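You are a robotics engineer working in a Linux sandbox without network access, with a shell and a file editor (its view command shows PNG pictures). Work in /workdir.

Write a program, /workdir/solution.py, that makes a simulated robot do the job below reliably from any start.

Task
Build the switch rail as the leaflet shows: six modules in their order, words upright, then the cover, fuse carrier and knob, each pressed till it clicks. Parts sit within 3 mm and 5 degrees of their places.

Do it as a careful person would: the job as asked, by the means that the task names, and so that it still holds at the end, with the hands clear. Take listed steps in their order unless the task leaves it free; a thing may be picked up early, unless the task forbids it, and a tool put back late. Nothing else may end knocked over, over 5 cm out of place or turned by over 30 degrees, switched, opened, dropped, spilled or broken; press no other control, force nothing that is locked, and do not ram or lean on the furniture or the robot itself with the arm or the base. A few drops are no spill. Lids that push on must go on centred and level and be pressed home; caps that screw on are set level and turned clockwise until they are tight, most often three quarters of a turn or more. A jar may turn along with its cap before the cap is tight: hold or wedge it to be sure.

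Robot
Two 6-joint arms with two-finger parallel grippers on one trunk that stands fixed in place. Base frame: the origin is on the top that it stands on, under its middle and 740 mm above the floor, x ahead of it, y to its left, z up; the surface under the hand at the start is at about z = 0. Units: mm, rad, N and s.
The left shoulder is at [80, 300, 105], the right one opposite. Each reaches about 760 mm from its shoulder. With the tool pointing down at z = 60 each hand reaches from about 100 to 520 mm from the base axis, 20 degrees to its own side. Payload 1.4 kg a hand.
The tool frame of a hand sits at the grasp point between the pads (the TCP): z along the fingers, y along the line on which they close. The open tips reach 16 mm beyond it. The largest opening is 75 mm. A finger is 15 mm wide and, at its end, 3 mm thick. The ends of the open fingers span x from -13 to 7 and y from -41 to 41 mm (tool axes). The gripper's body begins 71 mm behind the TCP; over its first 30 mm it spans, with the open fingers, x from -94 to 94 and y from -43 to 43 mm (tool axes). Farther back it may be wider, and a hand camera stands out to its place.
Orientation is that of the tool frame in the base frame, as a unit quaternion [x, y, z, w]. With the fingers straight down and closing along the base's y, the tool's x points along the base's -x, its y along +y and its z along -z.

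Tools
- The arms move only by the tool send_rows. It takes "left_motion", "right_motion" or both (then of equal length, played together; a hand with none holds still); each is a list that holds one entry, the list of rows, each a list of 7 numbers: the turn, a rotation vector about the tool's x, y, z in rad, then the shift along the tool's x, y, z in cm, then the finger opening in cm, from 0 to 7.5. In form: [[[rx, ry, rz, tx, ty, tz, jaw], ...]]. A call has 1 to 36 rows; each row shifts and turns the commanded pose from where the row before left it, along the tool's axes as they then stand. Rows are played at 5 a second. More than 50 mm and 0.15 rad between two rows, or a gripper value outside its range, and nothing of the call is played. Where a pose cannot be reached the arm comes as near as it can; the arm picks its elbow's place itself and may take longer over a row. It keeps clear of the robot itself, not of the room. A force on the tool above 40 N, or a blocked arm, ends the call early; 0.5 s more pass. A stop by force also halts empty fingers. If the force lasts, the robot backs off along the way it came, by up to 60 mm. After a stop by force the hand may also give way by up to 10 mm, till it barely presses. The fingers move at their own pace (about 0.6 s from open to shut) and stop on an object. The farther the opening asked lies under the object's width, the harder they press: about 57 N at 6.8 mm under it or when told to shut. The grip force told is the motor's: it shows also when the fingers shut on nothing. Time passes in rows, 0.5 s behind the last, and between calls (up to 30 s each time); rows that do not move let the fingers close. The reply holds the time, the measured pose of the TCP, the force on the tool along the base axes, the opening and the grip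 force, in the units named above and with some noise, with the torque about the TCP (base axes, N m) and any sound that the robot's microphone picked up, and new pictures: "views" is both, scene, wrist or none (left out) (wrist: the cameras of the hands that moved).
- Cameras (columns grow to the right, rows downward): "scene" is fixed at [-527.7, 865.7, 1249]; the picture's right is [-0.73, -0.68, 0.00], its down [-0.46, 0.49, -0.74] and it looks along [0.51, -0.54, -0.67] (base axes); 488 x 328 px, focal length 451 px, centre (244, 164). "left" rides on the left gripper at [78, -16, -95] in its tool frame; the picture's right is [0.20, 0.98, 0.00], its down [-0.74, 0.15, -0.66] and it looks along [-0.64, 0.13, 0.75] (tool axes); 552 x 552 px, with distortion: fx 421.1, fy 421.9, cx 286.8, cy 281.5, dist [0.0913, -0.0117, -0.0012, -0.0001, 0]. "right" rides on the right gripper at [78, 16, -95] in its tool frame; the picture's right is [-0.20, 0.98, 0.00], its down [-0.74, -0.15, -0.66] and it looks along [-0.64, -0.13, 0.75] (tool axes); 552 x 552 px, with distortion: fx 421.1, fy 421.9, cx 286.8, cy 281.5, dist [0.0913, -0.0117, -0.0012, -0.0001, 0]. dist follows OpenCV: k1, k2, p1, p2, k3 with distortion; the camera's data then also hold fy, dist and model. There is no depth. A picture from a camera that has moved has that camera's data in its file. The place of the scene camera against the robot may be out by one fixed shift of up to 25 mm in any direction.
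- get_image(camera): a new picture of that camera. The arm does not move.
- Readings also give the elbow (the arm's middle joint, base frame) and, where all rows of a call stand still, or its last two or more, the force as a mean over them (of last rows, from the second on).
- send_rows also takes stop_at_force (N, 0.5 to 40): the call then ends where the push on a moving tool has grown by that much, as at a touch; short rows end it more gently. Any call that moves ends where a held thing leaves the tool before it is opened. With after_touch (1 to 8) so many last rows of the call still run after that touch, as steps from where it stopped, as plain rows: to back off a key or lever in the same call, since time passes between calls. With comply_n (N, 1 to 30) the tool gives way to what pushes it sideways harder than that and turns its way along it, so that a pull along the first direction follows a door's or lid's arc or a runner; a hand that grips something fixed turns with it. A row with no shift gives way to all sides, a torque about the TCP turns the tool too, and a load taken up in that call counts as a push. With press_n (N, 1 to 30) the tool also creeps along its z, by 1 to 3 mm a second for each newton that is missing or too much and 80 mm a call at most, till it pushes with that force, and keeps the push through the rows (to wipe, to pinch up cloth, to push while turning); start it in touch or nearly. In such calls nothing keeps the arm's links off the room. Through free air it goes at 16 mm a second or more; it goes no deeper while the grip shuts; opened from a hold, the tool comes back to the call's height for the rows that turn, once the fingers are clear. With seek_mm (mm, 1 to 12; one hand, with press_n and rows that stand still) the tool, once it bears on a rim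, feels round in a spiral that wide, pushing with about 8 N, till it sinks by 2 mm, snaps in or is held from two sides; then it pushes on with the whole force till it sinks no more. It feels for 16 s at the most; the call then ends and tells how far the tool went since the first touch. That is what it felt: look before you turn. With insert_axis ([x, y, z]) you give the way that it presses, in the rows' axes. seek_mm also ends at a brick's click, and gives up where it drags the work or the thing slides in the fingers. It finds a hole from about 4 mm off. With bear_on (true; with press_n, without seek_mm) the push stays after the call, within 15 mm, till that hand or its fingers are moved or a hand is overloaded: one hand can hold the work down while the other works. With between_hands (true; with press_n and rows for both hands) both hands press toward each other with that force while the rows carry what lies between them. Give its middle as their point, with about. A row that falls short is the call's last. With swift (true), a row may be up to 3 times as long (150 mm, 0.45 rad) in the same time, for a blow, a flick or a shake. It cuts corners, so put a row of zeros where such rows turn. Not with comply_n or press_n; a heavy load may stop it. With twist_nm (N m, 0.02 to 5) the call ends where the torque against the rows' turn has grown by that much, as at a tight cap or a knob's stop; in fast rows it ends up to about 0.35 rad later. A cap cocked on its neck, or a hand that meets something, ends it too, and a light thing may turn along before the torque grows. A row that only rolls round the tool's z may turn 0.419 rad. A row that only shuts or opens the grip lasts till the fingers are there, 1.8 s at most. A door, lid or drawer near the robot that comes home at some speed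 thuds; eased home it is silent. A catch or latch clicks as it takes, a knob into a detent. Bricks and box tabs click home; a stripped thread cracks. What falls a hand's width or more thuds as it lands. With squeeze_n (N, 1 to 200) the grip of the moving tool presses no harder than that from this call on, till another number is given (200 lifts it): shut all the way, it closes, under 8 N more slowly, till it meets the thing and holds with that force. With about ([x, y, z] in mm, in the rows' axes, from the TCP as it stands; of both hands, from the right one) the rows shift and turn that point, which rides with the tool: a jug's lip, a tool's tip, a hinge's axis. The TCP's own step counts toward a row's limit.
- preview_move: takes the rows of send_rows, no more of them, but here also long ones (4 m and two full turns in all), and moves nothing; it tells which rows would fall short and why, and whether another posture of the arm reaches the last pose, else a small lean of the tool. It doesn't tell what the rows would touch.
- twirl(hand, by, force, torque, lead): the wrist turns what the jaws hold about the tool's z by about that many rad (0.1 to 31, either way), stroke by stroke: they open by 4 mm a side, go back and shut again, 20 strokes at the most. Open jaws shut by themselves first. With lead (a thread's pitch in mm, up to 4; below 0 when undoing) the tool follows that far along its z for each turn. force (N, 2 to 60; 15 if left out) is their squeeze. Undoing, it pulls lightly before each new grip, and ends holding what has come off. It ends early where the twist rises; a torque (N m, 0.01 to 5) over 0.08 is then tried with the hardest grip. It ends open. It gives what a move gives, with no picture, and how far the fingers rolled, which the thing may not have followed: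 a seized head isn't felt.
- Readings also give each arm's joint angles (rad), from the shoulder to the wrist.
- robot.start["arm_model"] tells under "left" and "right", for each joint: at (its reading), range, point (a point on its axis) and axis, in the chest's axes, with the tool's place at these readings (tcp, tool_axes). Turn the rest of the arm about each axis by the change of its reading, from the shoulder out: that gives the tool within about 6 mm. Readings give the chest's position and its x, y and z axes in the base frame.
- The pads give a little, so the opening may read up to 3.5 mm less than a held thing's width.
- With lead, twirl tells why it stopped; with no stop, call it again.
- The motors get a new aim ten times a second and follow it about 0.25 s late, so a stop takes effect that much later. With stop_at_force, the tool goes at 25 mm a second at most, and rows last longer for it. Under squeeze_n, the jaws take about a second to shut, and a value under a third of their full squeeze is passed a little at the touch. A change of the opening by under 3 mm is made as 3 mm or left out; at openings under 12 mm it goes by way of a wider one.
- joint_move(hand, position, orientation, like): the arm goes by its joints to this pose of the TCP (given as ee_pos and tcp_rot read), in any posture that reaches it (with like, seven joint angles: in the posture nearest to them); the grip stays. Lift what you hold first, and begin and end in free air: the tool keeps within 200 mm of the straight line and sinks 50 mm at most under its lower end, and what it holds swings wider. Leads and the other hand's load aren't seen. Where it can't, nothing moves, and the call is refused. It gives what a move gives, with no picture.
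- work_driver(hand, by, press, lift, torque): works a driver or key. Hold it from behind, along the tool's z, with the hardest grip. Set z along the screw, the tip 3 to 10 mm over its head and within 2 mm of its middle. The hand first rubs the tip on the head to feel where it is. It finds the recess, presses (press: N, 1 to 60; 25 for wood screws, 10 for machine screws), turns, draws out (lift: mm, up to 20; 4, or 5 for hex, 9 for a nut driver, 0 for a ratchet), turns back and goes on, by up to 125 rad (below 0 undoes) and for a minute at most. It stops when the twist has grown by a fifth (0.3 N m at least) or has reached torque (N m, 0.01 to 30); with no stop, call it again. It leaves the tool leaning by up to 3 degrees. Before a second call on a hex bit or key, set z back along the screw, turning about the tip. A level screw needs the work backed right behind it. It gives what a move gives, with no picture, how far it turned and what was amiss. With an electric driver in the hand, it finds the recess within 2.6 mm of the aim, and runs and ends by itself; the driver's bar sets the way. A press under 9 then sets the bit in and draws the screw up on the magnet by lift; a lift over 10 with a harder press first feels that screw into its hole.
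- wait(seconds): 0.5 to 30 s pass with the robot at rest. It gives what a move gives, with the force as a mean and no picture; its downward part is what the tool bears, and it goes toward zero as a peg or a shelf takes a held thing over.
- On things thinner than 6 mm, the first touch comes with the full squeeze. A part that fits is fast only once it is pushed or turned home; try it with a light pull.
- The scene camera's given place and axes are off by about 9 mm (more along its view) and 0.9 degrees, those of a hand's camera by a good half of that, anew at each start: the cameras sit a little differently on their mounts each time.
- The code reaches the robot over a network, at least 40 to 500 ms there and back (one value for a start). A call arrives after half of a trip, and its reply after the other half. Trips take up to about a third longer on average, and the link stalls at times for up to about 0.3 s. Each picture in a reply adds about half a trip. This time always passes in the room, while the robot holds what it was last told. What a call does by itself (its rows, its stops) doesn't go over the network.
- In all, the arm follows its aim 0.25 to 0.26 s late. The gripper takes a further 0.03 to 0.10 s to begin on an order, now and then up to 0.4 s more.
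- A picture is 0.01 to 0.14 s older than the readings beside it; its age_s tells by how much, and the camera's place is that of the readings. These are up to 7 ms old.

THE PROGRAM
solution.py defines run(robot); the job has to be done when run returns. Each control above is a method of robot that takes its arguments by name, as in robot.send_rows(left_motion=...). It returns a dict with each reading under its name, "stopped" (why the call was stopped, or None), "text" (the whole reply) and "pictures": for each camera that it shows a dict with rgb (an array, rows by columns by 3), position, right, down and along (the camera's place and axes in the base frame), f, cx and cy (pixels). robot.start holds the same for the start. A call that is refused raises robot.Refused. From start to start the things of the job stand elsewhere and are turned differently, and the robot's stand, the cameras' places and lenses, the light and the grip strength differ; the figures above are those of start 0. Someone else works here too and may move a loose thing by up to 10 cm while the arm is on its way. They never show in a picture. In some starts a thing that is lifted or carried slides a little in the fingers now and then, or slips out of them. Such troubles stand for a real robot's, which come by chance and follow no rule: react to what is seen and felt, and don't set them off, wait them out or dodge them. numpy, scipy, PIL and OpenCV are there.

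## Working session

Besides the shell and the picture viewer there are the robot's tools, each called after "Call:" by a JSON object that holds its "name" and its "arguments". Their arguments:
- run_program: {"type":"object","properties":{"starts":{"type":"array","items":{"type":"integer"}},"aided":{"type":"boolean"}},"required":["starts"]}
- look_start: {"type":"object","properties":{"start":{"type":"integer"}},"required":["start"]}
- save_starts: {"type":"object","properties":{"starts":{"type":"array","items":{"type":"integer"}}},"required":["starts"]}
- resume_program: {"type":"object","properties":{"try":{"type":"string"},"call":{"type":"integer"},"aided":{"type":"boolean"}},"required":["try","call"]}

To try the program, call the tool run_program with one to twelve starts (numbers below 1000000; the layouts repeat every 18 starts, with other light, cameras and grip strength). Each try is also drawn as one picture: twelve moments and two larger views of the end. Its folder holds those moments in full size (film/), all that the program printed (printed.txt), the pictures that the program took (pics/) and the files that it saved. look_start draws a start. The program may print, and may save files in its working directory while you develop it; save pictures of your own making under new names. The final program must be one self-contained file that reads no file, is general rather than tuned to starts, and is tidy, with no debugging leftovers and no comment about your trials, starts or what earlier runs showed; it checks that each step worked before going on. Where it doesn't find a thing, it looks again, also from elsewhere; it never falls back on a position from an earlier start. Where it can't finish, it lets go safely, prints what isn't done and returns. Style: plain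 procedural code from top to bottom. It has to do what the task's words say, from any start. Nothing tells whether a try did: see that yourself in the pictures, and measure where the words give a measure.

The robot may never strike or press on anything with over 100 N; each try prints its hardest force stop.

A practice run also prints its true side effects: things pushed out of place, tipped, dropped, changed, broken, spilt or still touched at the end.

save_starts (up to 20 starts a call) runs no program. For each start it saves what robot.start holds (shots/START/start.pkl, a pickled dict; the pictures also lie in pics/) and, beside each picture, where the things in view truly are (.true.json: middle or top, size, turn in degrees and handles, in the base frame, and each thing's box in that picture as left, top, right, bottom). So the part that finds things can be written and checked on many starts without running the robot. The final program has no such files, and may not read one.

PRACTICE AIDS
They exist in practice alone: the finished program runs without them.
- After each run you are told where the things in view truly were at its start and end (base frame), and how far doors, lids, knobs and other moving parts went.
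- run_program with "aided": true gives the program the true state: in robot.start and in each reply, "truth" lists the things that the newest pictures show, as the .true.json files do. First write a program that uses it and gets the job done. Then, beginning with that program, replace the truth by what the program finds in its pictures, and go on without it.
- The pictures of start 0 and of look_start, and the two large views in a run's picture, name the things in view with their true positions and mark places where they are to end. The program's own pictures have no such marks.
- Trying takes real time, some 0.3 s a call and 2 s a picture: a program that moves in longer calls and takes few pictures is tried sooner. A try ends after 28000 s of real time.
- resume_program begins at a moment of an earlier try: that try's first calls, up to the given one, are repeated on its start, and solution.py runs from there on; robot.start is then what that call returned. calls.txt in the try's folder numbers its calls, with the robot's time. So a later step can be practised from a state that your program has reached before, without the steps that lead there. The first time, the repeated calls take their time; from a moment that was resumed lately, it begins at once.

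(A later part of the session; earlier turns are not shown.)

```bash
cd /workdir/dev; cat src/1_shapes.py src/2_arms.py
```

```text
"""Builds the appliance switch rail: six modules, the cover, the fuse carrier and the knob.

The hand cameras are calibrated on the fingers and the arms on the rail. Every part is found by
fitting its shape to the pictures, regrasped on the mat until it can be taken from above the right
way round, steered into its seat by sight and pressed till it clicks. Units: mm, rad and N.
"""
import cv2
import numpy as np
from scipy.optimize import minimize
from scipy.sparse.csgraph import dijkstra
from scipy.spatial import cKDTree
from scipy.spatial.transform import Rotation

DEG = np.pi / 180
HANDS = ("left", "right")
OTHER = {"left": "right", "right": "left"}
DOWN = np.diag([-1.0, 1.0, -1.0])
TIP = 16


class Setback(Exception):
    """A step did not work out; the caller looks again and plans anew."""


class Lost(Setback):
    """A part is not where it was thought to be."""


class Unseen(Setback):
    """A part does not show anywhere on the mat."""


# ---------------------------------------------------------------- poses

def spin(axis, angle):
    """Rotation matrices about the x (0), y (1) or z (2) axis."""
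    angle = np.asarray(angle, float)
    i, j = (axis + 1) % 3, (axis + 2) % 3
    R = np.zeros(angle.shape + (3, 3))
    R[..., axis, axis] = 1
    R[..., i, i] = R[..., j, j] = np.cos(angle)
    R[..., j, i], R[..., i, j] = np.sin(angle), -np.sin(angle)
    return R


def turn(vector):
    return Rotation.from_rotvec(vector).as_matrix()


def rotvec(R):
    return Rotation.from_matrix(R).as_rotvec()


def frame(R=np.eye(3), p=(0, 0, 0)):
    R, p = np.asarray(R), np.asarray(p)
    M = np.zeros(np.broadcast_shapes(R.shape[:-2], p.shape[:-1]) + (4, 4))
    M[..., :3, :3], M[..., :3, 3], M[..., 3, 3] = R, p, 1
    return M


def shift(x=0, y=0, z=0):
    return frame(p=(x, y, z))


def inv(M):
    return np.linalg.inv(M)


def apply(M, points):
    """The points (n, 3) as moved by one pose or by each of many."""
    points = np.asarray(points, float)
    if points.ndim == 1:
        return M[..., :3, :3] @ points + M[..., :3, 3]
    return points @ np.swapaxes(M[..., :3, :3], -1, -2) + M[..., None, :3, 3]


def nudge(M, step, pivot):
    """M shifted by step[:3] and turned by step[3:] about the pivot."""
    R = turn(step[3:])
    return frame(R, pivot - R @ pivot + step[:3]) @ M


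def offset(A, B, at=(0, 0, 0)):
    """The shift (of their own point `at`) and the turn that take pose A to pose B."""
    return np.r_[apply(B, at) - apply(A, at), rotvec(B[:3, :3] @ A[:3, :3].T)]


def size(vector):
    return float(np.linalg.norm(vector))


# ---------------------------------------------------------------- shapes

(MAT, BLACK, WHITE, GREY, RED, BLUE, GREEN, YELLOW, WOOD, CARD, ORANGE, SLATE, PAPER, METAL,
 LIT_BLACK, LIT_WHITE, LIT_GREY, DIM_WHITE, DIM_GREY, MIRROR) = range(20)

# Mean and spread of log brightness, greenness and warmth, each against the mat's.
PAINTS = np.array([
    [[-0.15, 0.000, 0.00], [0.45, 0.022, 0.045]],
    [[-1.10, -0.100, -0.01], [0.45, 0.050, 0.075]],
    [[0.25, -0.107, 0.035], [0.40, 0.026, 0.055]],
    [[-0.15, -0.112, -0.02], [0.35, 0.026, 0.055]],
    [[-0.60, -0.480, 0.95], [0.45, 0.140, 0.300]],
    [[-0.45, -0.170, -0.80], [0.45, 0.060, 0.260]],
    [[-0.40, 0.450, -0.18], [0.45, 0.170, 0.130]],
    [[-0.35, 0.390, 1.40], [0.45, 0.140, 0.330]],
    [[-0.20, -0.047, 0.50], [0.45, 0.030, 0.100]],
    [[-0.25, -0.110, 0.68], [0.45, 0.040, 0.170]],
    [[-0.20, -0.200, 1.35], [0.45, 0.090, 0.300]],
    [[-0.30, -0.120, -0.04], [0.35, 0.026, 0.055]],
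    [[0.15, -0.105, 0.08], [0.40, 0.028, 0.070]],
    [[0.10, -0.112, 0.00], [0.85, 0.030, 0.060]],
    [[-0.70, -0.115, 0.00], [0.30, 0.035, 0.055]],
    [[0.42, -0.108, 0.03], [0.33, 0.026, 0.055]],
    [[0.05, -0.115, -0.03], [0.28, 0.026, 0.055]],
    [[-0.15, -0.085, 0.045], [0.35, 0.028, 0.055]],
    [[-0.55, -0.085, -0.02], [0.33, 0.030, 0.055]],
    [[-0.30, -0.035, -0.01], [0.65, 0.055, 0.065]]], np.float32)

# What each paint looks like on upright faces and on faces that look up.
SHADES = np.tile(np.arange(len(PAINTS)), (2, 1))
SHADES[:, [BLACK, WHITE, GREY]] = [[BLACK, DIM_WHITE, DIM_GREY], [LIT_BLACK, LIT_WHITE, LIT_GREY]]


def solid(low, high, paint, side=None):
    """The convex piece between two matching flat outlines."""
    low, high = np.array(low, float), np.array(high, float)
    corners = np.vstack([low, high])
    cap = np.cross(low[1] - low[0], low[2] - low[1])
    normals = np.vstack([np.cross(np.roll(low, -1, 0) - low, high - low), cap, cap])
    anchors = np.vstack([low, high[0], low[0]])
    outward = np.sign(((anchors - corners.mean(0)) * normals).sum(1))
    normals *= (outward / np.linalg.norm(normals, axis=1))[:, None]
    return dict(corners=corners, normals=normals, offsets=(normals * anchors).sum(1),
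                starts=np.vstack([low, high, low]),
                ends=np.vstack([np.roll(low, -1, 0), np.roll(high, -1, 0), high]),
                paints=np.array([paint if side is None else side] * len(low) + [paint] * 2))


def box(sx, sy, z0, z1, paint, side=None, x=0, y=0, taper=0):
    signs = np.array([[-1, -1, 0], [1, -1, 0], [1, 1, 0], [-1, 1, 0]])
    outline = signs * [sx / 2, sy / 2, 0]
    return solid(outline - taper * signs + [x, y, z0], outline + [x, y, z1], paint, side)


def drum(d0, d1, z0, z1, paint, side=None, sides=20):
    ring = spin(2, np.arange(sides) * 2 * np.pi / sides)[:, :, 0] / 2
    return solid(ring * d0 + [0, 0, z0], ring * d1 + [0, 0, z1], paint, side)


def pierced(sx, sy, hx, hy, places, z0, z1, paint, side=None):
    """A slab with a row of hx by hy holes."""
    bounds = np.r_[-sx / 2, np.add.outer(places, [-hx / 2, hx / 2]).ravel(), sx / 2].reshape(-1, 2)
    return ([box(sx, (sy - hy) / 2, z0, z1, paint, side, y=s * (sy + hy) / 4) for s in (-1, 1)]
            + [box(b - a, hy, z0, z1, paint, side, x=(a + b) / 2) for a, b in bounds])


def moved(pieces, M):
    out = []
    for piece in pieces:
        normals = piece["normals"] @ M[:3, :3].T
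        out.append(dict(piece, normals=normals, offsets=piece["offsets"] + normals @ M[:3, 3],
                        **{key: apply(M, piece[key]) for key in ("corners", "starts", "ends")}))
    return out


def corners_of(pieces):
    return np.vstack([piece["corners"] for piece in pieces])


def middle_of(pieces):
    corners = corners_of(pieces)
    return (corners.min(0) + corners.max(0)) / 2


def module(paint, *top):
    """A module: x across it, y towards the top of its word, z up from its foot."""
    return [box(21.8, 39.8, 0, 1.9, BLACK, taper=1.8), box(21.8, 39.8, 1.9, 21.7, BLACK),
            box(27.9, 45.9, 21.7, 24, paint), *top]


def bezel(paint):
    return [box(24.1, 32.1, 24, 31.4, paint), box(21, 29, 31.4, 33.1, paint, taper=-1.55)]


def fingers(opening):
    """Both fingers in the tool frame, from their sections (z, x from, x to, inside, outside)."""
    sections = [(14, -5, 6, 0, 2.75), (-1.5, -19.2, 5.9, 0.15, 5.65), (-12.8, -29.6, 5.9, 0.9, 7.65),
                (-52.2, -65, 5.9, 3.3, 24.5), (-69.5, -94, 5.9, 3.3, 25)]
    out = []
    for s in (-1, 1):
        rings = [[[x, s * (opening / 2 + y), z] for x, y in ((a, i), (b, i), (b, o), (a, o))]
                 for z, a, b, i, o in sections]
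        out += [solid(low, high, BLACK) for low, high in zip(rings, rings[1:])]
    return out


BAYS = (np.arange(6) - 2.5) * 31
RAIL_TOP = 42
ROCKERS = {"red oven module": RED, "blue fridge module": BLUE,
           "green washer module": GREEN, "yellow hood module": YELLOW}
FUSE, DIMMER = "white fuse module", "grey dimmer module"
COVER, CARRIER, KNOB = "cover", "fuse carrier", "knob"
MODULES = [FUSE, *ROCKERS, DIMMER]
PARTS = [*MODULES, COVER, CARRIER, KNOB]

SHAPES = {
    FUSE: module(WHITE, *pierced(24, 32, 10.6, 25, [0], 24, 32.5, WHITE)),
    **{name: module(WHITE, *bezel(WHITE), box(18.6, 25.4, 33.1, 38.3, paint))
       for name, paint in ROCKERS.items()},
    DIMMER: module(GREY, *bezel(GREY), drum(5.9, 5.9, 33.1, 45.5, METAL, MIRROR, 12)),
    COVER: pierced(218, 58, 26, 33.8, BAYS, 0, 8, METAL, MIRROR),
    CARRIER: [box(9.8, 24.1, 0, 1.3, BLACK, taper=1.3), box(9.8, 24.1, 1.3, 7.8, BLACK),
              box(15.9, 27, 7.8, 18, BLACK), box(13.7, 24.8, 18, 19, BLACK, taper=-1.1)],
    KNOB: [drum(27.4, 27.2, 0, 16.8, METAL, MIRROR), drum(27.2, 24.9, 16.8, 18, METAL, MIRROR)],
    "rail": [*pierced(211.7, 51.9, 22.5, 40.5, BAYS, 12, RAIL_TOP, SLATE, BLACK),
             box(207, 47, 12, RAIL_TOP - 23, BLACK), box(283, 80, 0.5, 12, WOOD),
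             *[box(10.8, 47.8, RAIL_TOP, RAIL_TOP + 2, SLATE, BLACK, x=x) for x in (-99.7, 99.7)],
             *[box(119.7, 12.6, 12, 22, WOOD, y=y) for y in (-32.7, 32.7)],
             *moved([drum(15, 20, 0, 22, ORANGE, sides=10)], frame(spin(1, 90 * DEG), (-128, 0, 27.5)))],
    "carton": [box(130, 360, 0, 60, CARD)],
    "leaflet": [solid([[-210, 0, 0], [210, 0, 0], [210, 195, 0], [-210, 195, 0]],
                      [[-210, 130, 265], [210, 130, 265], [210, 135, 265], [-210, 135, 265]], PAPER)],
}

# Where each part belongs in the rail's frame, whose x runs from the orange gland to the far end.
SEATS = {**{name: shift(x, 0, RAIL_TOP - 22) for name, x in zip(MODULES, BAYS)},
         COVER: shift(0, 0, RAIL_TOP + 2), CARRIER: shift(BAYS[0], 0, RAIL_TOP + 3),
         KNOB: shift(BAYS[5], 0, RAIL_TOP + 11)}


def rests_of(name):
    """The poses in which a part can lie on the mat, upright first."""
    if name in MODULES:
        tilts = [(1, 0), (1, -82.3), (1, 82.3), (0, 82.3), (0, -82.3), (1, 133 if name == DIMMER else 180)]
    elif name == CARRIER:
        tilts = [(1, 0), (1, 90), (1, -90), (1, 70.5), (1, -70.5), (0, 90), (0, -90), (1, 180)]
    else:
        tilts = [(1, 0), (1, 180)] + [(1, 90)] * (name == KNOB)
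    out = []
    for axis, angle in tilts:
        M = frame(spin(axis, angle * DEG))
        x, y, _ = apply(M, middle_of(SHAPES[name]))
        out.append(shift(-x, -y, -apply(M, corners_of(SHAPES[name]))[:, 2].min()) @ M)
    return np.array(out)


RESTS = {name: rests_of(name) for name in PARTS}
MIDDLES = {name: middle_of(pieces) for name, pieces in SHAPES.items()}


def nearest_rest(name, pose):
    return int(np.argmax(RESTS[name][:, 2, :3] @ pose[2, :3]))


def at_rest(name, pose):
    """The nearest pose in which the part lies on the mat."""
    rest = RESTS[name][nearest_rest(name, pose)]
    R = pose[:3, :3] @ rest[:3, :3].T
    yaw = np.arctan2(R[1, 0] - R[0, 1], R[0, 0] + R[1, 1])
    return frame(spin(2, yaw), apply(pose, MIDDLES[name]) * [1, 1, 0]) @ rest
# ---------------------------------------------------------------- arms

HOME = np.array([0, 0, np.pi / 2, np.pi / 2, np.pi / 2, 0])
PARKED = np.array([-0.8, -0.2, 1.85, 1.25, np.pi / 2, 0])
JOINT_AXES = (2, 1, 1, 1, 0, 2)


def read_pose(reply, hand):
    return frame(Rotation.from_quat(reply[hand + "_tcp_rot"]).as_matrix(), reply[hand + "_ee_pos"])


def given_camera(picture):
    axes = np.c_[picture["right"], picture["down"], picture["along"]]
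    return frame(Rotation.from_matrix(axes).as_matrix(), picture["position"])


def read_arm(start, hand):
    """The arm's geometry at the HOME angles, with room for its calibration."""
    model, joints = start["arm_model"][hand], [0, 1, 3, 4, 5, 6]
    chest = np.array(start["chest position"])
    points, axes = np.array(model["point"])[joints] + chest, np.array(model["axis"])[joints]
    M = np.eye(4)
    for i, angle in enumerate(HOME - np.array(model["at"])[joints]):
        step = nudge(np.eye(4), np.r_[0, 0, 0, axes[i] * angle], points[i])
        points[i], axes[i], M = apply(M, points[i]), M[:3, :3] @ axes[i], M @ step
    mount = inv(read_pose(start, hand)) @ given_camera(start["pictures"][hand])
    return dict(points=points, signs=np.round(axes.sum(1)), limits=np.array(model["range"])[joints],
                tool=frame(DOWN, apply(M, np.array(model["tcp"]) + chest)), given_mount=mount,
                mount=mount, errors=np.zeros(15), jaw=75.0, mat=None, view=None, load=None)


def chain(arm, q):
    """The tool's pose and each joint's point and axis at the joint angles q."""
    M, points, axes = frame(p=np.zeros(q.shape[:-1] + (3,))), [], []
    for i, (point, axis, sign) in enumerate(zip(arm["points"], JOINT_AXES, arm["signs"])):
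        points.append(apply(M, point))
        axes.append(M[..., :3, axis] * sign)
        R = spin(axis, sign * (q[..., i] - HOME[i]))
        M = M @ frame(R, point - R @ point)
    return M @ arm["tool"], np.stack(points, -2), np.stack(axes, -2)


def solve(arm, G):
    """The joint angles for tool poses G, and how far from full stretch the arm is."""
    p = arm["points"]
    wrist = np.array([p[5, 0], p[0, 1], p[4, 2]])
    R = G[..., :3, :3] @ DOWN
    W = G[..., :3, 3] + R @ (wrist - arm["tool"][:3, 3]) - [p[0, 0], p[0, 1], 0]
    yaw = np.arctan2(W[..., 1], W[..., 0])
    R = spin(2, -yaw) @ R
    pitch, roll = np.arctan2(R[..., 0, 2], R[..., 2, 2]), np.arctan2(R[..., 1, 0], R[..., 1, 1])
    lean = -np.arcsin(np.clip(R[..., 1, 2], -1, 1))
    base, upper, fore, hand = (v[2] + 1j * v[0] for v in (p[1], p[2] - p[1], p[3] - p[2], wrist - p[3]))
    span = W[..., 2] + 1j * (np.hypot(W[..., 0], W[..., 1]) + p[0, 0]) - base - hand * np.exp(1j * pitch)
    bend = (abs(span) ** 2 - abs(upper) ** 2 - abs(fore) ** 2) / (2 * abs(upper) * abs(fore))
    elbow = np.arccos(np.clip(bend, -1, 1)) - np.angle(fore / upper)
    shoulder = np.angle(span / (upper + fore * np.exp(1j * elbow)))
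    angles = np.stack([yaw, shoulder, elbow, pitch - shoulder - elbow, lean, roll], -1)
    return HOME + arm["signs"] * angles, 2 * (1 - abs(bend))


def trim_of(arm):
    """The errors are six of the joints, a shift and a turn of the tool, and a shift of the whole arm."""
    return frame(turn(arm["errors"][9:12]), arm["errors"][6:9])


def true_tool(arm, q):
    """Where the tool really is when the motors read q."""
    return shift(*arm["errors"][12:]) @ chain(arm, q + arm["errors"][:6])[0] @ trim_of(arm)


def reach(arm, G):
    """The motor angles that really put the tool at G, and their margin to the arm's limits."""
    q, slack = solve(arm, shift(*-arm["errors"][12:]) @ G @ inv(trim_of(arm)))
    q = q - arm["errors"][:6]
    return q, np.minimum(slack, np.minimum(q - arm["limits"][:, 0], arm["limits"][:, 1] - q).min(-1))


def angles_now(job, hand):
    return solve(job["arms"][hand], read_pose(job["reply"], hand))[0]


def tool_now(job, hand):
    return true_tool(job["arms"][hand], angles_now(job, hand))


def width_now(job, hand):
    return job["reply"][hand + "_grip_width"]


# ---------------------------------------------------------------- clearance

def hand_balls(opening):
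    """Balls (x, y, z, radius) that cover the gripper, its camera and the wrist."""
    balls = []
    for z in (TIP, 11, 6, 0, -6, -12, -22, -32, -42, -52, -62):
        back = np.interp(-z, [-TIP, 13, 52, 70], [-6, -30, -65, -94])
        thick = np.interp(-z, [-TIP, 13, 52], [3, 7.7, 24.5])
        balls += [(x, s * (opening / 2 + y), z, 0.07 * (TIP - z)) for s in (-1, 1)
                  for x in (6, (6 + back) / 2, back) for y in ([thick] if z < 0 else [0, thick])]
    balls += [(x, y, -84, 22) for x in (-80, -50, -20, 8) for y in (-52, -18, 18, 52)]
    balls += [(86, y, -109, 26) for y in (-16, 16)]
    return np.array(balls + [(45, 0, -118, 24), (-55, 0, -125, 50), (-44, 0, -195, 85)])


def block(M, pieces):
    """The box round some pieces, as (pose, half sizes, rounding)."""
    corners = corners_of(pieces)
    return M @ frame(p=middle_of(pieces)), np.ptp(corners, axis=0) / 2, 0


def rod(a, b, radius):
    a, b = np.array(a, float), np.array(b, float)
    R = Rotation.align_vectors([b - a], [[0, 0, 1]])[0].as_matrix()
    return frame(R, (a + b) / 2), np.array([0, 0, size(b - a) / 2]), radius


def trunk_blocks(job):
    """The robot's mast, and the posts and feet of its arms."""
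    blocks = [rod((0, 0, -50), (0, 0, 400), 54)]
    for arm in job["arms"].values():
        x, y, _ = arm["points"][0]
        blocks += [rod((x, y, -50), (x + 20, y, 115), 50), (shift(x, y), np.array([40, 102, 8]), 0)]
    return blocks


def fixed_blocks(job):
    """The trunk, the rail with what it holds, the cartons and the leaflet."""
    blocks = trunk_blocks(job)
    if job["rail"] is not None:
        rail = SHAPES["rail"]
        groups = [rail[:9], rail[10:11], rail[13:15], rail[15:]]
        blocks += [block(job["rail"], pieces) for pieces in groups]
        blocks += [block(job["rail"] @ SEATS[name], SHAPES[name]) for name in job["seated"]]
    for kind, M in job["furniture"]:
        if kind == "leaflet":
            slope = frame(spin(0, -np.arctan2(130, 265)))
            blocks.append((M @ slope @ shift(0, 60, 130), np.array([213, 60, 170]), 0))
        else:
            blocks.append(block(M, SHAPES[kind]))
    return blocks


def part_blocks(job, but=None):
    return [block(M, SHAPES[name]) for name, M in job["loose"].items() if name != but]


def all_blocks(job, but=None):
    return fixed_blocks(job) + part_blocks(job, but)


def arm_blocks(job, hand, q=None):
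    """An arm as an obstacle to the other one, as it stands or at the motor angles q."""
    tool, joints, _ = chain(job["arms"][hand], angles_now(job, hand) if q is None else q)
    return [rod(joints[1], joints[2], 50), rod(joints[2], joints[3], 50), rod(joints[3], joints[5], 70),
            (tool @ shift(0, 0, -60), np.array([105, 65, 75]), 0)]


def gaps(points, blocks):
    """The distance of each point from the nearest block, up to 150 mm."""
    flat = points.reshape(-1, 3).astype(np.float32)
    out = np.full(len(flat), 150, np.float32)
    for M, half, rounding in blocks:
        local = np.abs((flat - M[:3, 3].astype(np.float32)) @ M[:3, :3].astype(np.float32))
        x, y, z = (local[:, i] - np.float32(half[i]) for i in range(3))
        outside = np.sqrt(np.maximum(x, 0) ** 2 + np.maximum(y, 0) ** 2 + np.maximum(z, 0) ** 2)
        out = np.minimum(out, outside + np.minimum(np.maximum(np.maximum(x, y), z), 0) - rounding)
    return out.reshape(points.shape[:-1])


def clearance(G, balls, blocks):
    """For each tool pose, the smallest gap between the balls and the blocks or, the tips apart, the mat."""
    points = apply(G, balls[:, :3])
    above = np.where(balls[:, 3] < 1.5, 150, points[..., 2])
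    return (np.minimum(gaps(points, blocks), above) - balls[:, 3]).min(-1)


def own_gap(arm, q, G):
    """The gap between the gripper and its own upper arm."""
    joints = chain(arm, q)[1]
    a, d = joints[..., 1:2, :], joints[..., 2:3, :] - joints[..., 1:2, :]
    points = apply(G, [(86, 0, -109), (0, 55, -84), (0, -55, -84), (-80, 55, -84), (-80, -55, -84)]) - a
    along = np.clip((points * d).sum(-1, keepdims=True) / (d * d).sum(-1, keepdims=True), 0, 1)
    return np.minimum(np.linalg.norm(points - along * d, axis=-1).min(-1) - 80, 100 * (2.85 - q[..., 2]))


# ---------------------------------------------------------------- moves

def send(job, hand, rows, **options):
    """Plays rows, keeps the readings and counts the catches that are heard to take and to let go."""
    for first in range(0, len(rows), 36):
        part = [[float(v) for v in row] for row in rows[first:first + 36]]
        job["reply"] = job["robot"].send_rows(**{hand + "_motion": [part]}, **options)
        heard = job["reply"].get("heard", "")
        job["clicks"] += heard.count("snap") + heard.count("click") - heard.count("pop")
        if job["reply"].get("heard") or job["reply"]["stopped"]: print("    t%.0f" % job["reply"]["t"], job["reply"].get("heard"), (job["reply"]["stopped"] or "")[:110], job["reply"][hand + "_wrist_force"])  #DBG
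        if "short" in job["reply"]["text"]: print("    SHORT", [l[:170] for l in job["reply"]["text"].split("\n") if "short" in l], angles_now(job, hand))  #DBG
        if job["reply"]["stopped"]:
            break
    return job["reply"]


def still(job, hand, count):
    return [[0, 0, 0, 0, 0, 0, job["arms"][hand]["jaw"] / 10]] * count


def rows_through(job, hand, path, pace):
    """Rows from where the motors stand through the motor angles in path, pace mm at most each."""
    poses = chain(job["arms"][hand], np.array([angles_now(job, hand), *path]))[0]
    rows = []
    for A, B in zip(poses, poses[1:]):
        twist, step = rotvec(A[:3, :3].T @ B[:3, :3]), B[:3, 3] - A[:3, 3]
        count = int(max(size(twist) / 0.14, size(step) / pace)) + 1
        for i in range(count):
            R = A[:3, :3] @ turn(twist * i / count)
            rows.append([*twist / count, *R.T @ step / count / 10, job["arms"][hand]["jaw"] / 10])
    return rows


def glide(job, hand, goal, pace=12, **options):
    """Moves the tool straight to a nearby pose; tells whether it got there without a stop."""
    arm = job["arms"][hand]
    q = np.clip(reach(arm, goal)[0], *arm["limits"].T)
    return not send(job, hand, rows_through(job, hand, [q], pace) + still(job, hand, 1), **options)["stopped"]


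def set_jaw(job, hand, opening, **options):
    job["arms"][hand]["jaw"] = float(np.clip(opening, 0, 75))
    send(job, hand, still(job, hand, 3), **options)
    return width_now(job, hand)


def moving_balls(job, hand):
    """The gripper's balls, with those of the part that it holds."""
    arm = job["arms"][hand]
    balls, load = hand_balls(max(width_now(job, hand), arm["jaw"])), arm["load"]
    if load is not None:
        points = apply(load["pose"], edge_samples(SHAPES[load["name"]], 25)[0])
        balls = np.vstack([balls, np.c_[points, np.full(len(points), 2.0)]])
    return balls


def room_gauge(job, hand, other=None):
    """A function that tells, for motor angles, the gripper's gaps to things, the mat and its own arm."""
    arm = job["arms"][hand]
    blocks = all_blocks(job) + arm_blocks(job, OTHER[hand], other)
    balls = moving_balls(job, hand)

    def room(q):
        G = true_tool(arm, q)
        points = apply(G, balls[:, :3])
        return np.c_[(gaps(points, blocks) - balls[:, 3]).min(1),
                     (points[..., 2] - balls[:, 3]).min(1) - job["floor"], own_gap(arm, q, G)]
    return room


def route(job, hand, goal):
    """Motor angles along a short and clear way to the goal, through raised or random postures."""
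    arm, room, weights = job["arms"][hand], room_gauge(job, hand), np.array([1, 1, 1, 0.6, 0.6, 0.4])
    ends = np.array([angles_now(job, hand), reach(arm, goal)[0]])
    raised = reach(arm, np.array([shift(z=z) @ G for G in (tool_now(job, hand), goal) for z in (20, 45, 80, 130)]))[0]
    drawn = ends[0] + job["dice"].random((200, 1)) * (ends[1] - ends[0]) + job["dice"].normal(0, 0.33, (200, 6))
    vias = np.clip(np.vstack([raised, drawn]), arm["limits"][:, 0] + 0.03, arm["limits"][:, 1] - 0.03)
    vias = vias[(room(vias).min(1) > 12) & (room(vias)[:, 1] < 220) & (reach(arm, true_tool(arm, vias))[1] > 0.02)]
    nodes, at_ends = np.vstack([ends, vias[:70]]), room(ends)

    def leg(i, j):
        count = int(np.abs((nodes[j] - nodes[i]) * weights).max() / 0.03) + 1
        return np.linspace(nodes[i], nodes[j], count + 1)[1:]

    def shortfall(path):
        from_ends = np.abs(path[:, None] - ends).max(2, keepdims=True) * 60 + at_ends - 1
        return max(0, (np.minimum(from_ends.min(1), 12) - room(path)).max())

    costs = np.linalg.norm((nodes[:, None] - nodes) * weights, axis=2) + 0.05
    checked, best = {}, (np.inf, None)
    for _ in range(150):
        onward, way = dijkstra(costs, indices=1, return_predecessors=True)[1], [0]
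        while way[-1] != 1:
            way.append(onward[way[-1]])
        legs = list(zip(way, way[1:]))
        fresh = [pair for pair in legs if pair not in checked]
        for i, j in fresh:
            checked[i, j] = checked[j, i] = shortfall(leg(i, j))
            costs[i, j] = costs[j, i] = costs[i, j] + checked[i, j] / 3
        if max(checked[pair] for pair in legs) < 7:
            best = min(best, (sum(costs[pair] for pair in legs), legs))
        if not fresh:
            break
    if best[1] is None:
        raise Setback("no clear way for the %s hand" % hand)
    return [q for pair in best[1] for q in leg(*pair)[::-2][::-1]]


def travel(job, hand, goal):
    """Moves the tool to the goal round everything that is known to be in the way."""
    rows = rows_through(job, hand, route(job, hand, goal), 40)
    stopped = send(job, hand, rows + still(job, hand, 1))["stopped"]
    miss = offset(tool_now(job, hand), goal)
    if stopped or size(miss[:3]) > 15 or size(miss[3:]) > 0.1:
        raise Setback("the %s hand did not get there (%s)" % (hand, stopped or "it fell short"))


def park(job, hand):
    """Folds an arm away on its own side."""
    if np.abs(angles_now(job, hand) - PARKED).max() > 0.1:
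        travel(job, hand, true_tool(job["arms"][hand], PARKED))
```

```bash
cd /workdir/dev; cat src/3_vision.py src/5_plan.py
```

```text
# ---------------------------------------------------------------- pictures

def project(K, points):
    return points[..., :2] / points[..., 2:] * [K[0, 0], K[1, 1]] + K[:2, 2]


def rays(K, pixels):
    flat = (pixels - K[:2, 2]) / [K[0, 0], K[1, 1]]
    return np.concatenate([flat, np.ones(flat.shape[:-1] + (1,))], -1)


def sample(image, pixels):
    """The image at any pixel positions (rows, columns, 2); zero outside it."""
    pixels = np.clip(pixels, -1e4, 1e4).astype(np.float32)
    return cv2.remap(image, pixels[..., 0], pixels[..., 1], cv2.INTER_LINEAR)


def disc(radius):
    return cv2.getStructuringElement(cv2.MORPH_ELLIPSE, (2 * int(radius) + 1,) * 2)


def cast(pieces, origins, directions):
    """The depth, paint and normal of what each ray hits first (MAT where it hits nothing)."""
    count = len(directions)
    depth, paint, normal = np.full(count, np.inf), np.zeros(count, int), np.zeros((count, 3))
    origins, directions = np.atleast_2d(origins).T.astype(np.float32), directions.T.astype(np.float32)
    for piece in pieces:
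        normals = piece["normals"].astype(np.float32)
        slope = normals @ directions + np.float32(1e-12)
        t = (piece["offsets"].astype(np.float32)[:, None] - normals @ origins) / slope
        entries = np.where(slope < 0, t, -np.inf)
        entry = entries.max(0)
        hit = np.flatnonzero((entry < np.where(slope > 0, t, np.inf).min(0)) & (entry > 0) & (entry < depth))
        face = entries[:, hit].argmax(0)
        depth[hit], paint[hit], normal[hit] = entry[hit], piece["paints"][face], piece["normals"][face]
    return depth, paint, normal


def silhouette(view, pieces, M, grow=0):
    """The pixels that the pieces cover at the pose M in the camera's frame."""
    mask = np.zeros(view["rgb"].shape[:2], np.uint8)
    for piece in pieces:
        a, b = apply(M, piece["starts"]), apply(M, piece["ends"])
        cut = (a[:, 2] > 5) != (b[:, 2] > 5)
        crossings = a[cut] + (b - a)[cut] * (5 - a[cut, 2:]) / (b - a)[cut, 2:]
        points = np.vstack([a[a[:, 2] > 5], b[b[:, 2] > 5], crossings])
        if len(points) > 2:
            outline = cv2.convexHull(np.round(project(view["K"], points) * 8).astype(np.int32))
            cv2.fillConvexPoly(mask, outline, 1, shift=3)
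    return (cv2.dilate(mask, disc(grow)) if grow else mask) > 0


def paint_scores(arm, rgb, free):
    """How well each pixel (at half size) fits each paint: 0 for the best paint, down to -4."""
    logs = np.log(cv2.pyrDown(rgb.astype(np.float32)) + 8)
    colour = logs @ np.float32([[1 / 3, -0.5, 1], [1 / 3, 1, 0], [1 / 3, -0.5, -1]])
    pixels = colour[free[::2, ::2]]
    mat = pixels[(pixels[:, 1] > 0.06) & (pixels[:, 1] < 0.22) & (abs(pixels[:, 2] - 0.05) < 0.27)]
    if len(mat) > 3000 or arm["mat"] is None:
        arm["mat"] = np.median(mat if len(mat) else pixels, axis=0)
    colour = colour - arm["mat"]
    grain = np.clip(np.exp(-0.9 * (colour[..., :1] + 0.6)), 1, 2.5) ** np.float32([0, 1, 1])
    fits = np.array([-0.5 * (((colour - mean) / spread / grain) ** 2).sum(2) for mean, spread in PAINTS])
    return np.clip(fits - fits[:MIRROR].max(0), -4, 0).astype(np.float16)


def make_view(job, hand, picture):
    """A hand camera's picture, straightened, with what the fitting needs."""
    arm = job["arms"][hand]
    K = np.array([[picture["f"], 0, picture["cx"] - 0.5],
                  [0, picture.get("fy", picture["f"]), picture["cy"] - 0.5], [0, 0, 1]])
    straighten = lambda image: cv2.undistort(image, K, np.array(picture.get("dist", np.zeros(5)), float))
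    rgb = straighten(picture["rgb"])
    inside = cv2.erode(straighten(np.full(rgb.shape[:2], 255, np.uint8)), disc(4), borderValue=0) > 250
    roots = 16 * np.sqrt(cv2.GaussianBlur(rgb.astype(np.float32), (0, 0), 0.6) + 4)
    tones = roots @ np.float32([[1 / 3, -0.75, 0.8], [1 / 3, 1.5, 0], [1 / 3, -0.75, -0.8]])
    tones[..., 1:] = cv2.GaussianBlur(tones[..., 1:], (0, 0), 0.6)
    view = dict(hand=hand, K=K, rgb=rgb, tones=tones, inside=inside, opening=width_now(job, hand),
                q=solve(arm, given_camera(picture) @ inv(arm["given_mount"]))[0])
    gripper = fingers(view["opening"]) + [box(122, 160, -100, -62, BLACK, x=-39)]
    view["free"] = inside & ~silhouette(view, gripper, inv(arm["mount"]), 5)
    view["scores"] = paint_scores(arm, rgb, view["free"])
    return view


def look(job, hand):
    return make_view(job, hand, job["robot"].get_image(camera=hand)["pictures"][hand])


def camera_of(job, view):
    arm = job["arms"][view["hand"]]
    return true_tool(arm, view["q"]) @ arm["mount"]


def paint_gain(view, paint, free):
    """What each pixel gains from being taken for this paint rather than for the background."""
    scores = view["scores"]
    gain = scores[paint].astype(np.float32) - np.maximum(scores[MAT].astype(np.float32), -2)
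    return np.where(free[::2, ::2], gain, 0).astype(np.float32)


# ---------------------------------------------------------------- fitting shapes

def match(view, camera, pieces, poses, free, span, grain, stiffness=100):
    """Slides each pose over the picture by up to span mm, in steps of grain mm, keeping near its height.

    Returns (gain in square mm, pose) for each, the best first.
    """
    K, seen = view["K"], inv(camera) @ poses
    middles = apply(seen, middle_of(pieces))
    depth = middles[:, 2].mean()
    if depth < 40:
        return []
    stride, steps = grain * K[0, 0] / depth, int(span / grain)
    corners = apply(seen, corners_of(pieces)).reshape(-1, 3)
    pixels = project(K, np.c_[corners[:, :2], np.maximum(corners[:, 2], 20)])
    low = np.maximum(pixels.min(0), -steps * stride)
    counts = ((np.minimum(pixels.max(0), np.array(free.shape[::-1]) + steps * stride) - low) / stride + 2).astype(int)
    if counts.min() < 3:
        return []
    wide = low + stride * np.dstack(np.meshgrid(*[np.arange(-steps, n + steps) for n in counts]))
    beams = rays(K, wide[steps:steps + counts[1], steps:steps + counts[0]]).reshape(-1, 3)
    origins = np.repeat(inv(seen)[:, :3, 3], len(beams), axis=0)
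    _, drawn, normals = cast(pieces, origins, (beams @ seen[:, :3, :3]).reshape(-1, 3))
    upward = (normals * np.repeat(poses[:, 2, :3], len(beams), axis=0)).sum(1) > 0.5
    drawn = SHADES[upward.astype(int), drawn].reshape(-1, *counts[::-1])
    gains = {paint: sample(cv2.GaussianBlur(paint_gain(view, paint, free), (0, 0), stride / 6), wide / 2)
             for paint in np.unique(drawn) if paint != MAT}
    found = []
    for pose, middle, picture in zip(poses, middles, drawn):
        total = np.zeros((2 * steps + 1,) * 2, np.float32)
        for paint, gain in gains.items():
            total += cv2.matchTemplate(gain, (picture == paint).astype(np.float32), cv2.TM_CCORR)
        row, column = np.unravel_index(total.argmax(), total.shape)
        beam = camera[:3, :3] @ rays(K, project(K, middle) + (np.array([column, row]) - steps) * stride)
        old = apply(camera, middle)
        weighed = beam * [1, 1, stiffness]
        new = camera[:3, 3] + beam * (weighed @ (old - camera[:3, 3])) / (weighed @ beam)
        found.append((total.max() * grain ** 2, frame(p=new - old) @ pose))
    return sorted(found, key=lambda item: -item[0])


def edge_samples(pieces, spacing):
    """Points along all edges of the pieces, and the edges' directions there."""
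    a, b = (np.vstack([piece[key] for piece in pieces]) for key in ("starts", "ends"))
    lengths = np.linalg.norm(b - a, axis=1)
    counts = np.maximum(1, np.round(lengths / spacing)).astype(int)
    edge = np.repeat(np.arange(len(a)), counts)
    share = np.concatenate([(np.arange(n) + 0.5) / n for n in counts])
    return a[edge] + (b - a)[edge] * share[:, None], ((b - a) / lengths[:, None])[edge]


def visible_edges(view, pieces, M, points, directions, free, crowd, screens=()):
    """The edge points that show at the pose M: their numbers, pixels, normals and both paints.

    Creases within crowd pixels of a change of paint are left out, as they would be taken for it.
    """
    K, seen = view["K"], apply(M, points)
    index = np.flatnonzero(seen[:, 2] > 20)
    pixels = project(K, seen[index])
    shown = sample(free.astype(np.float32), pixels[None])[0] > 0.99 if len(index) else np.zeros(0, bool)
    index, pixels = index[shown], pixels[shown]
    along = project(K, seen[index] + 0.1 * directions[index] @ M[:3, :3].T) - pixels
    normals = np.c_[-along[:, 1], along[:, 0]] / (np.linalg.norm(along, axis=1)[:, None] + 1e-12)
    (d1, p1, n1), (d2, p2, n2) = (cast(pieces, inv(M)[:3, 3], rays(K, pixels + s * normals) @ M[:3, :3])
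                                  for s in (-0.1, 0.1))
    near = np.minimum(d1, d2)
    keep = abs(near - seen[index, 2]) < 0.6
    keep &= (p1 != p2) | (np.maximum(d1, d2) > near + 0.8) | ((n1 * n2).sum(1) < 0.8)
    keep &= cast(screens, np.zeros(3), rays(K, pixels))[0] > near - 1
    strong = keep & (p1 != p2)
    if strong.any():
        keep &= strong | (cKDTree(pixels[strong]).query(pixels)[0] > crowd)
    return index[keep], pixels[keep], normals[keep], p1[keep], p2[keep]


def find_edges(view, pixels, normals, before, after, span):
    """How far along its normal each edge lies in the picture, and how clear it is (0 to 1)."""
    steps = np.arange(-span - 1.5, span + 1.6, 0.5)
    line = pixels[:, None] + steps[:, None] * normals[:, None]
    profile = sum(sample(view["tones"], line + k * normals[:, None, ::-1] * [1, -1]) for k in (-1.5, 0, 1.5)) / 3
    slope, steps = profile[:, 3:] - profile[:, :-3], (steps[3:] + steps[:-3]) / 2
    strength = np.linalg.norm(slope, axis=2)
    expected = (PAINTS[after, 0] - PAINTS[before, 0]) / (PAINTS[after, 1] ** 2 + PAINTS[before, 1] ** 2)
    fitting = (slope * (expected * [1, 0.4, 0.8])[:, None]).sum(2) >= 0
    fitting |= (np.maximum(before, after) == MIRROR)[:, None]
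    peak = (strength[:, 1:-1] >= strength[:, 2:]) & (strength[:, 1:-1] > strength[:, :-2]) & fitting[:, 1:-1]
    merit = peak * np.sqrt(strength[:, 1:-1]) * np.exp(-0.5 * (steps[1:-1] / span) ** 2)
    row, best = np.arange(len(pixels)), merit.argmax(1) + 1
    a, b, c = strength[row, best - 1], strength[row, best], strength[row, best + 1]
    clear = np.clip((b - 3) / 8, 0, 1) * (merit.max(1) > 0)
    return np.where(clear > 0, steps[best] + 0.25 * (a - c) / np.minimum(a - 2 * b + c, -1e-6), span), clear


def fit_edges(sights, pose, pivot, slack, spans, spacing):
    """Refines a pose on the edges in some pictures; returns it and the share of edges that agree.

    Each sight is (view, camera, pieces, free pixels, pieces that may hide them). slack is how far
    the pose may be off, in mm and rad along the axes of the frame that it is given in.
    """
    samples = [edge_samples(sight[2], spacing) for sight in sights]
    prior, stiffness = pose, 1 / np.square(slack)
    for span in spans:
        found = []
        for (view, camera, pieces, free, screens), (points, directions) in zip(sights, samples):
            index, pixels, normals, before, after = visible_edges(
                view, pieces, inv(camera) @ pose, points, directions, free, span + 4, moved(screens, inv(camera)))
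            if len(index) < 15:
                continue
            away, clear = find_edges(view, pixels, normals, before, after, span)
            faint = (before == after) | ((np.maximum(before, after) == MIRROR) & (np.minimum(before, after) == MAT))
            found.append((view["K"], camera, points[index], normals, (pixels * normals).sum(1) + away, clear, faint))
        if not found:
            return pose, 0.0
        for _ in range(4):
            centre = apply(pose, pivot)
            H, g, agreeing, counted = np.diag(stiffness), stiffness * offset(pose, prior, pivot), 0, 0
            for K, camera, points, normals, target, clear, faint in found:
                placed = apply(pose, points)
                seen = apply(inv(camera), placed)
                miss = target - (project(K, seen) * normals).sum(1)
                pull = normals * [K[0, 0], K[1, 1]] / seen[:, 2:]
                pull = np.c_[pull, -(pull * seen[:, :2]).sum(1) / seen[:, 2]] @ camera[:3, :3].T
                J = np.c_[pull, np.cross(placed - centre, pull)]
                weight = clear / (1 + (4 * miss / span) ** 2) * 200 / max(len(miss), 100)
                H, g = H + J.T @ (J * weight[:, None]), g + J.T @ (weight * miss)
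                worth = np.where(faint, 0.3, 1)
                agreeing, counted = agreeing + (worth * (abs(miss) < 1.2) * (clear > 0.1)).sum(), counted + worth.sum()
            pose = nudge(pose, np.linalg.solve(H, g), centre)
    return pose, agreeing / counted


def paint_agreement(view, camera, pieces, pose, free, screens=()):
    """The share of the shape that shows, and how well its paints fit there (0 to 1, the worst counting double)."""
    M = inv(camera) @ pose
    corners = apply(M, corners_of(pieces))
    if corners[:, 2].min() < 10:
        return 0.0, 0.0
    outline = project(view["K"], corners)
    pixels = np.dstack(np.meshgrid(*np.linspace(outline.min(0), outline.max(0), 60).T))
    beams = rays(view["K"], pixels).reshape(-1, 3)
    depth, paints, _ = cast(pieces, inv(M)[:3, 3], beams @ M[:3, :3])
    in_front = depth < cast(screens, camera[:3, 3], beams @ camera[:3, :3].T)[0] + 1
    paints = paints.reshape(60, 60)
    shown = in_front.reshape(60, 60) & (sample(free.astype(np.float32), pixels) > 0.5)
    if not shown.any():
        return 0.0, 0.0
    fits = [1 + sample(view["scores"][[paint, *SHADES[:, paint]]].astype(np.float32).max(0), pixels / 2)
            [shown & (paints == paint)] / 4 for paint in np.unique(paints[shown])]
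    worst = min(fit.mean() for fit in fits if len(fit) > 0.05 * shown.sum())
    return shown.sum() / (paints != MAT).sum(), (np.concatenate(fits).mean() + worst) / 2


# ---------------------------------------------------------------- planning regrasps

FLIP = frame(spin(2, np.pi))
YAWS = np.arange(24) * 15 * DEG
ACROSS = 1.35  # Swung farther inward than this, an arm comes too near the trunk.
LEANS = [(0, 0)] + [(axis, sign * angle * DEG) for angle in (12, 28) for axis in (1, 0) for sign in (1, -1)]


def grasps_round(axis, point, width, depth, angles, cost=0.0, final=False):
    """Grasps that close along one of the part's axes at a point, the tips going depth mm past it."""
    level = [spin(2, 90 * DEG), np.eye(3), spin(1, 90 * DEG) @ spin(2, 90 * DEG)][axis] @ DOWN
    return [dict(pose=frame(spin(axis, angle * DEG) @ level @ spin(2, roll), point) @ shift(z=depth - TIP),
                 width=width, cost=cost, final=final) for angle in angles for roll in (0, np.pi)]


def grasps_of(name):
    """The ways to hold a part; with the final ones it can be pressed into its seat."""
    around, leans = np.arange(-180, 180, 7.5), np.arange(-30, 31, 15)
    if name in MODULES:
        height = corners_of(SHAPES[name])[:, 2].max()
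        return (grasps_round(1, (0, 0, 25), 32, 0, [0], final=True)
                + grasps_round(1, (0, 0, 23), 46, 6, around)
                + grasps_round(0, (0, 0, 23), 28, 6, around, 0.5)
                + grasps_round(1, (0, 0, 23), 46, -2, [*leans - 82, *leans + 82], 1.5)
                + grasps_round(2, (0, 0, height / 2), height, 4, [*leans, *leans + 180], 1.5))
    if name == CARRIER:
        return (grasps_round(1, (0, 0, 11), 27, 0, [0], final=True)
                + grasps_round(1, (0, 0, 13), 27, 3, around, 0.3)
                + grasps_round(0, (0, 0, 13), 16, 3, around, 0.5)
                + [grasp for y in (-8, 8) for grasp in grasps_round(0, (0, y, 12.5), 16, 0, leans, 1.5)])
    if name == KNOB:
        level = grasps_round(1, (0, 0, 6), 27, 0, [0], final=True) + grasps_round(1, (0, 0, 9), 27, 3, [-30, -15, 15, 30])
        return ([dict(grasp, pose=frame(spin(2, yaw)) @ grasp["pose"]) for grasp in level for yaw in YAWS[:12]]
                + grasps_round(1, (0, 0, 9), 27, 4, around, 0.3))
    return [grasp for x in (0, -31, 31) for grasp in
            grasps_round(1, (x, 0, 2), 58, 0, [0], abs(x) / 30, final=True)
            + grasps_round(1, (x, 0, 3.5), 58, 0, leans / 1.5, 0.3 + abs(x) / 30)
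            + grasps_round(0, (x, 0, 3.5), 5, 0, leans / 1.5, 1 + abs(x) / 30)]


GRASPS = {name: grasps_of(name) for name in PARTS}


def hover_over(G):
    return shift(z=8) @ G @ shift(z=-27)


def grasp_costs(job, name, poses, blocks, spare=None):
    """How awkward each grasp is, by (pose of the part, hand and grasp); inf where it can't be done.

    The fingertips count only where spare tells how much wider than the part they open.
    """
    grasps, tables = GRASPS[name], []
    held = np.array([grasp["pose"] for grasp in grasps])
    ends = apply(held, [(x, y, TIP) for x in (-6, 6) for y in (-20, 20)])
    lowest = (ends @ poses[:, 2, :3].T + poses[:, 2, 3]).min(1).T
    level = abs(poses[:, 2, :3] @ held[:, :3, 1].T) < 0.2
    i, j = np.nonzero((poses[:, 2, :3] @ held[:, :3, 2].T < -0.6) & level & (lowest > 1.4))
    G, widths = poses[i] @ held[j], np.array([grasp["width"] for grasp in grasps])[j]
    for hand, arm in job["arms"].items():
        around = blocks + arm_blocks(job, OTHER[hand], PARKED)
        q, margin = reach(arm, G)
        margin = np.minimum(margin, reach(arm, hover_over(G))[1])
        gap = np.full(len(G), -np.inf)
        for width in np.unique(widths):
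            balls, rows = hand_balls(width + (spare or 0)), (widths == width) & (margin > 0.01)
            balls = balls if spare else balls[balls[:, 3] > 5]
            gap[rows] = np.minimum(clearance(G[rows], balls, around), own_gap(arm, q[rows], G[rows]))
        rows, body = gap > -4, hand_balls(0)[hand_balls(0)[:, 3] > 20]
        own = np.zeros(len(G))
        own[rows] = (gaps(apply(G[rows], body[:, :3]), trunk_blocks(job)) - body[:, 3]).min(1)
        own = np.minimum(np.minimum(own, own_gap(arm, q, G)), 100 * (ACROSS - q[:, 0]))
        cost = (7 * np.exp(-np.maximum(gap, -9) / 3.5) + 5 * np.exp(-np.maximum(own, -9) / 9)
                + 4 * np.exp(-np.maximum(margin, 0) / 0.07) + G[:, 2, 2] + 1)
        if spare:
            eyes = apply(hover_over(G), arm["mount"][:3, 3])
            sight = G[:, :3, 3] + (eyes - G[:, :3, 3]) * np.linspace(0.15, 0.7, 8)[:, None, None]
            cost += 2 * (gaps(sight, blocks).min(0) < 0)
        table = np.full((len(poses), len(grasps)), np.inf)
        table[i, j] = np.where(rows, cost, np.inf)
        tables.append(table + [grasp["cost"] for grasp in grasps])
    return np.hstack(tables)


def staging_poses(job, name, now, blocks):
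    """Poses at free spots of the mat, at every yaw, in the usual rests and that nearest to the pose now.

    Also returns how cramped each is.
    """
    grid = np.array([(x, y, 10.0) for x in range(110, 450, 15) for y in range(-450, 451, 15)])
    stretch = np.min([np.hypot(*(grid - arm["points"][0])[:, :2].T) for arm in job["arms"].values()], axis=0)
    room, spots = np.minimum(gaps(grid, blocks), 110) - abs(stretch - 290) / 4, []
    while len(spots) < 26 and room.max() > 20:
        spots.append(grid[room.argmax()] * [1, 1, 0])
        room[np.linalg.norm(grid - grid[room.argmax()], axis=1) < 55] = 0
    rests = RESTS[name][sorted({0, nearest_rest(name, now), {COVER: 0, KNOB: 2}.get(name, 1)})]
    poses = np.vstack([frame(spin(2, YAWS), spot) @ rest for spot in spots for rest in rests])
    outline = edge_samples([box(*np.ptp(corners_of(SHAPES[name]), axis=0)[:2], 0, 8, MAT)], 40)[0]
    gap = gaps(apply(poses, outline), blocks).min(-1)
    return poses, np.where(gap > 18, 3 * np.exp(-gap / 20), np.inf)


def seats_of(name):
    """The poses in the rail's frame at which the part is right."""
    return SEATS[name] @ frame(spin(2, [0] if name in ROCKERS else YAWS if name == KNOB else [0, np.pi]))


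def across(tools):
    """Whether the fingers close across the rail, well away from the neighbours, at poses in its frame."""
    return abs(tools[..., 0, 1]) < 0.55


def releases(job, name, poses, blocks, leans):
    """The poses tipped by each lean, from which the part falls into them, and the costs of each grasp there."""
    middle, upright = shift(*MIDDLES[name]), poses[:, 2, 2] > 0.9
    tipped = np.array([poses @ middle @ frame(spin(axis, angle)) @ inv(middle) for axis, angle in leans])
    tipped[..., 2, 3] -= apply(tipped, corners_of(SHAPES[name]))[..., 2].min(-1)
    return tipped, np.array([grasp_costs(job, name, some, blocks)
                             + np.where(upright & (abs(angle) > 0.3), np.inf, 15 * abs(angle))[:, None]
                             for some, (_, angle) in zip(tipped, leans)])


def spare_place(job, hand):
    """A free place near the hand at which it can set down what it holds."""
    load, tool, blocks = job["arms"][hand]["load"], tool_now(job, hand), all_blocks(job)
    poses, cramp = staging_poses(job, load["name"], tool @ load["pose"], blocks)
    cramp += np.linalg.norm(poses[:, :3, 3] - tool[:3, 3], axis=1) / 100 + job["dice"].random(len(poses))
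    for leans in (LEANS[:1], LEANS):
        tipped, costs = releases(job, load["name"], poses, blocks, leans)
        costs = costs[..., load["grasp"]["number"]] + cramp
        if np.isfinite(costs.min()):
            return tipped[np.unravel_index(costs.argmin(), costs.shape)]
    raise Setback("there is no place to set the %s down" % load["name"])


def best_regrasp(job, name, first, finish, blocks, leans):
    """The cost, first grasp and next pose of the best way to the seat that sets the part down on the way."""
    poses, cramp = staging_poses(job, name, job["loose"][name], blocks)
    tipped, costs = releases(job, name, poses, blocks, leans)
    taking, putting = costs[0] + cramp[:, None], costs.min(0) + cramp[:, None]
    regrasp = lambda to_go: np.minimum(to_go, 3 + (taking + (putting + to_go[:, None]).min(0)).min(1))
    to_go = regrasp(regrasp(regrasp((taking + finish).min(1))))
    if name in ROCKERS and name not in job["read"]:
        upright = poses[:, 2, 2] > 0.9
        either = (to_go + np.roll(to_go.reshape(-1, len(YAWS)), len(YAWS) // 2, axis=1).ravel()) / 2
        to_go = np.where(upright, either, regrasp(regrasp(regrasp(np.where(upright, either, np.inf)))))
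    ends = job["loose"][name], job["rail"] @ SEATS[name]
    way = sum(np.linalg.norm(poses[:, :3, 3] - end[:3, 3], axis=1) for end in ends)
    total = 3 + first + putting + (to_go + way / 500)[:, None]
    spot, choice = np.unravel_index(total.argmin(), total.shape)
    return total[spot, choice], choice, tipped[costs[:, spot, choice].argmin(), spot]


def plan(job, name):
    """The next step of the best way to seat the part: hand, grasp, and where to put it (None: its seat)."""
    pose, blocks, grasps = job["loose"][name], all_blocks(job, name), GRASPS[name]
    fit = across(seats_of(name)[:, None] @ [grasp["pose"] for grasp in grasps]) & [grasp["final"] for grasp in grasps]
    finish = np.where(np.tile(fit, 2), grasp_costs(job, name, job["rail"] @ seats_of(name), blocks), np.inf).min(0)
    wide, narrow = (grasp_costs(job, name, pose[None], blocks, spare)[0] for spare in (14, 7))
    first = np.minimum(wide, narrow + 1) + job["failures"][name]
    ways = [((first + finish).min(), (first + finish).argmin(), None)]
    for leans, enough in ((LEANS[:1], 3), (LEANS, 16)):
        if min(way[0] for way in ways) > enough:
            ways.append(best_regrasp(job, name, first, finish, blocks, leans))
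    cost, choice, target = min(ways, key=lambda way: way[0])
    if np.isinf(cost):
        job["sure"].discard(name)
        raise Setback("there is no way to take the %s where it lies" % name)
    job["dbg"], job["dbg1"] = cost, first[choice]  #DBG
    grasp = grasps[choice % len(grasps)]
    opening = grasp["width"] + (14 if wide[choice] <= narrow[choice] + 1 else 7)
    return HANDS[choice // len(grasps)], dict(grasp, opening=opening, number=choice), target


def blame(job, name, grasp, cost):
    """Makes a grasp that has failed, and those like it, cost more for that hand."""
    alike = [np.trace(other["pose"][:3, :3] @ grasp["pose"][:3, :3].T) for other in GRASPS[name]]
    failures = job["failures"][name].reshape(2, -1)
    failures[grasp["number"] // len(alike)] += cost * np.clip(2 * np.array(alike) - 5, 0, 1)
```

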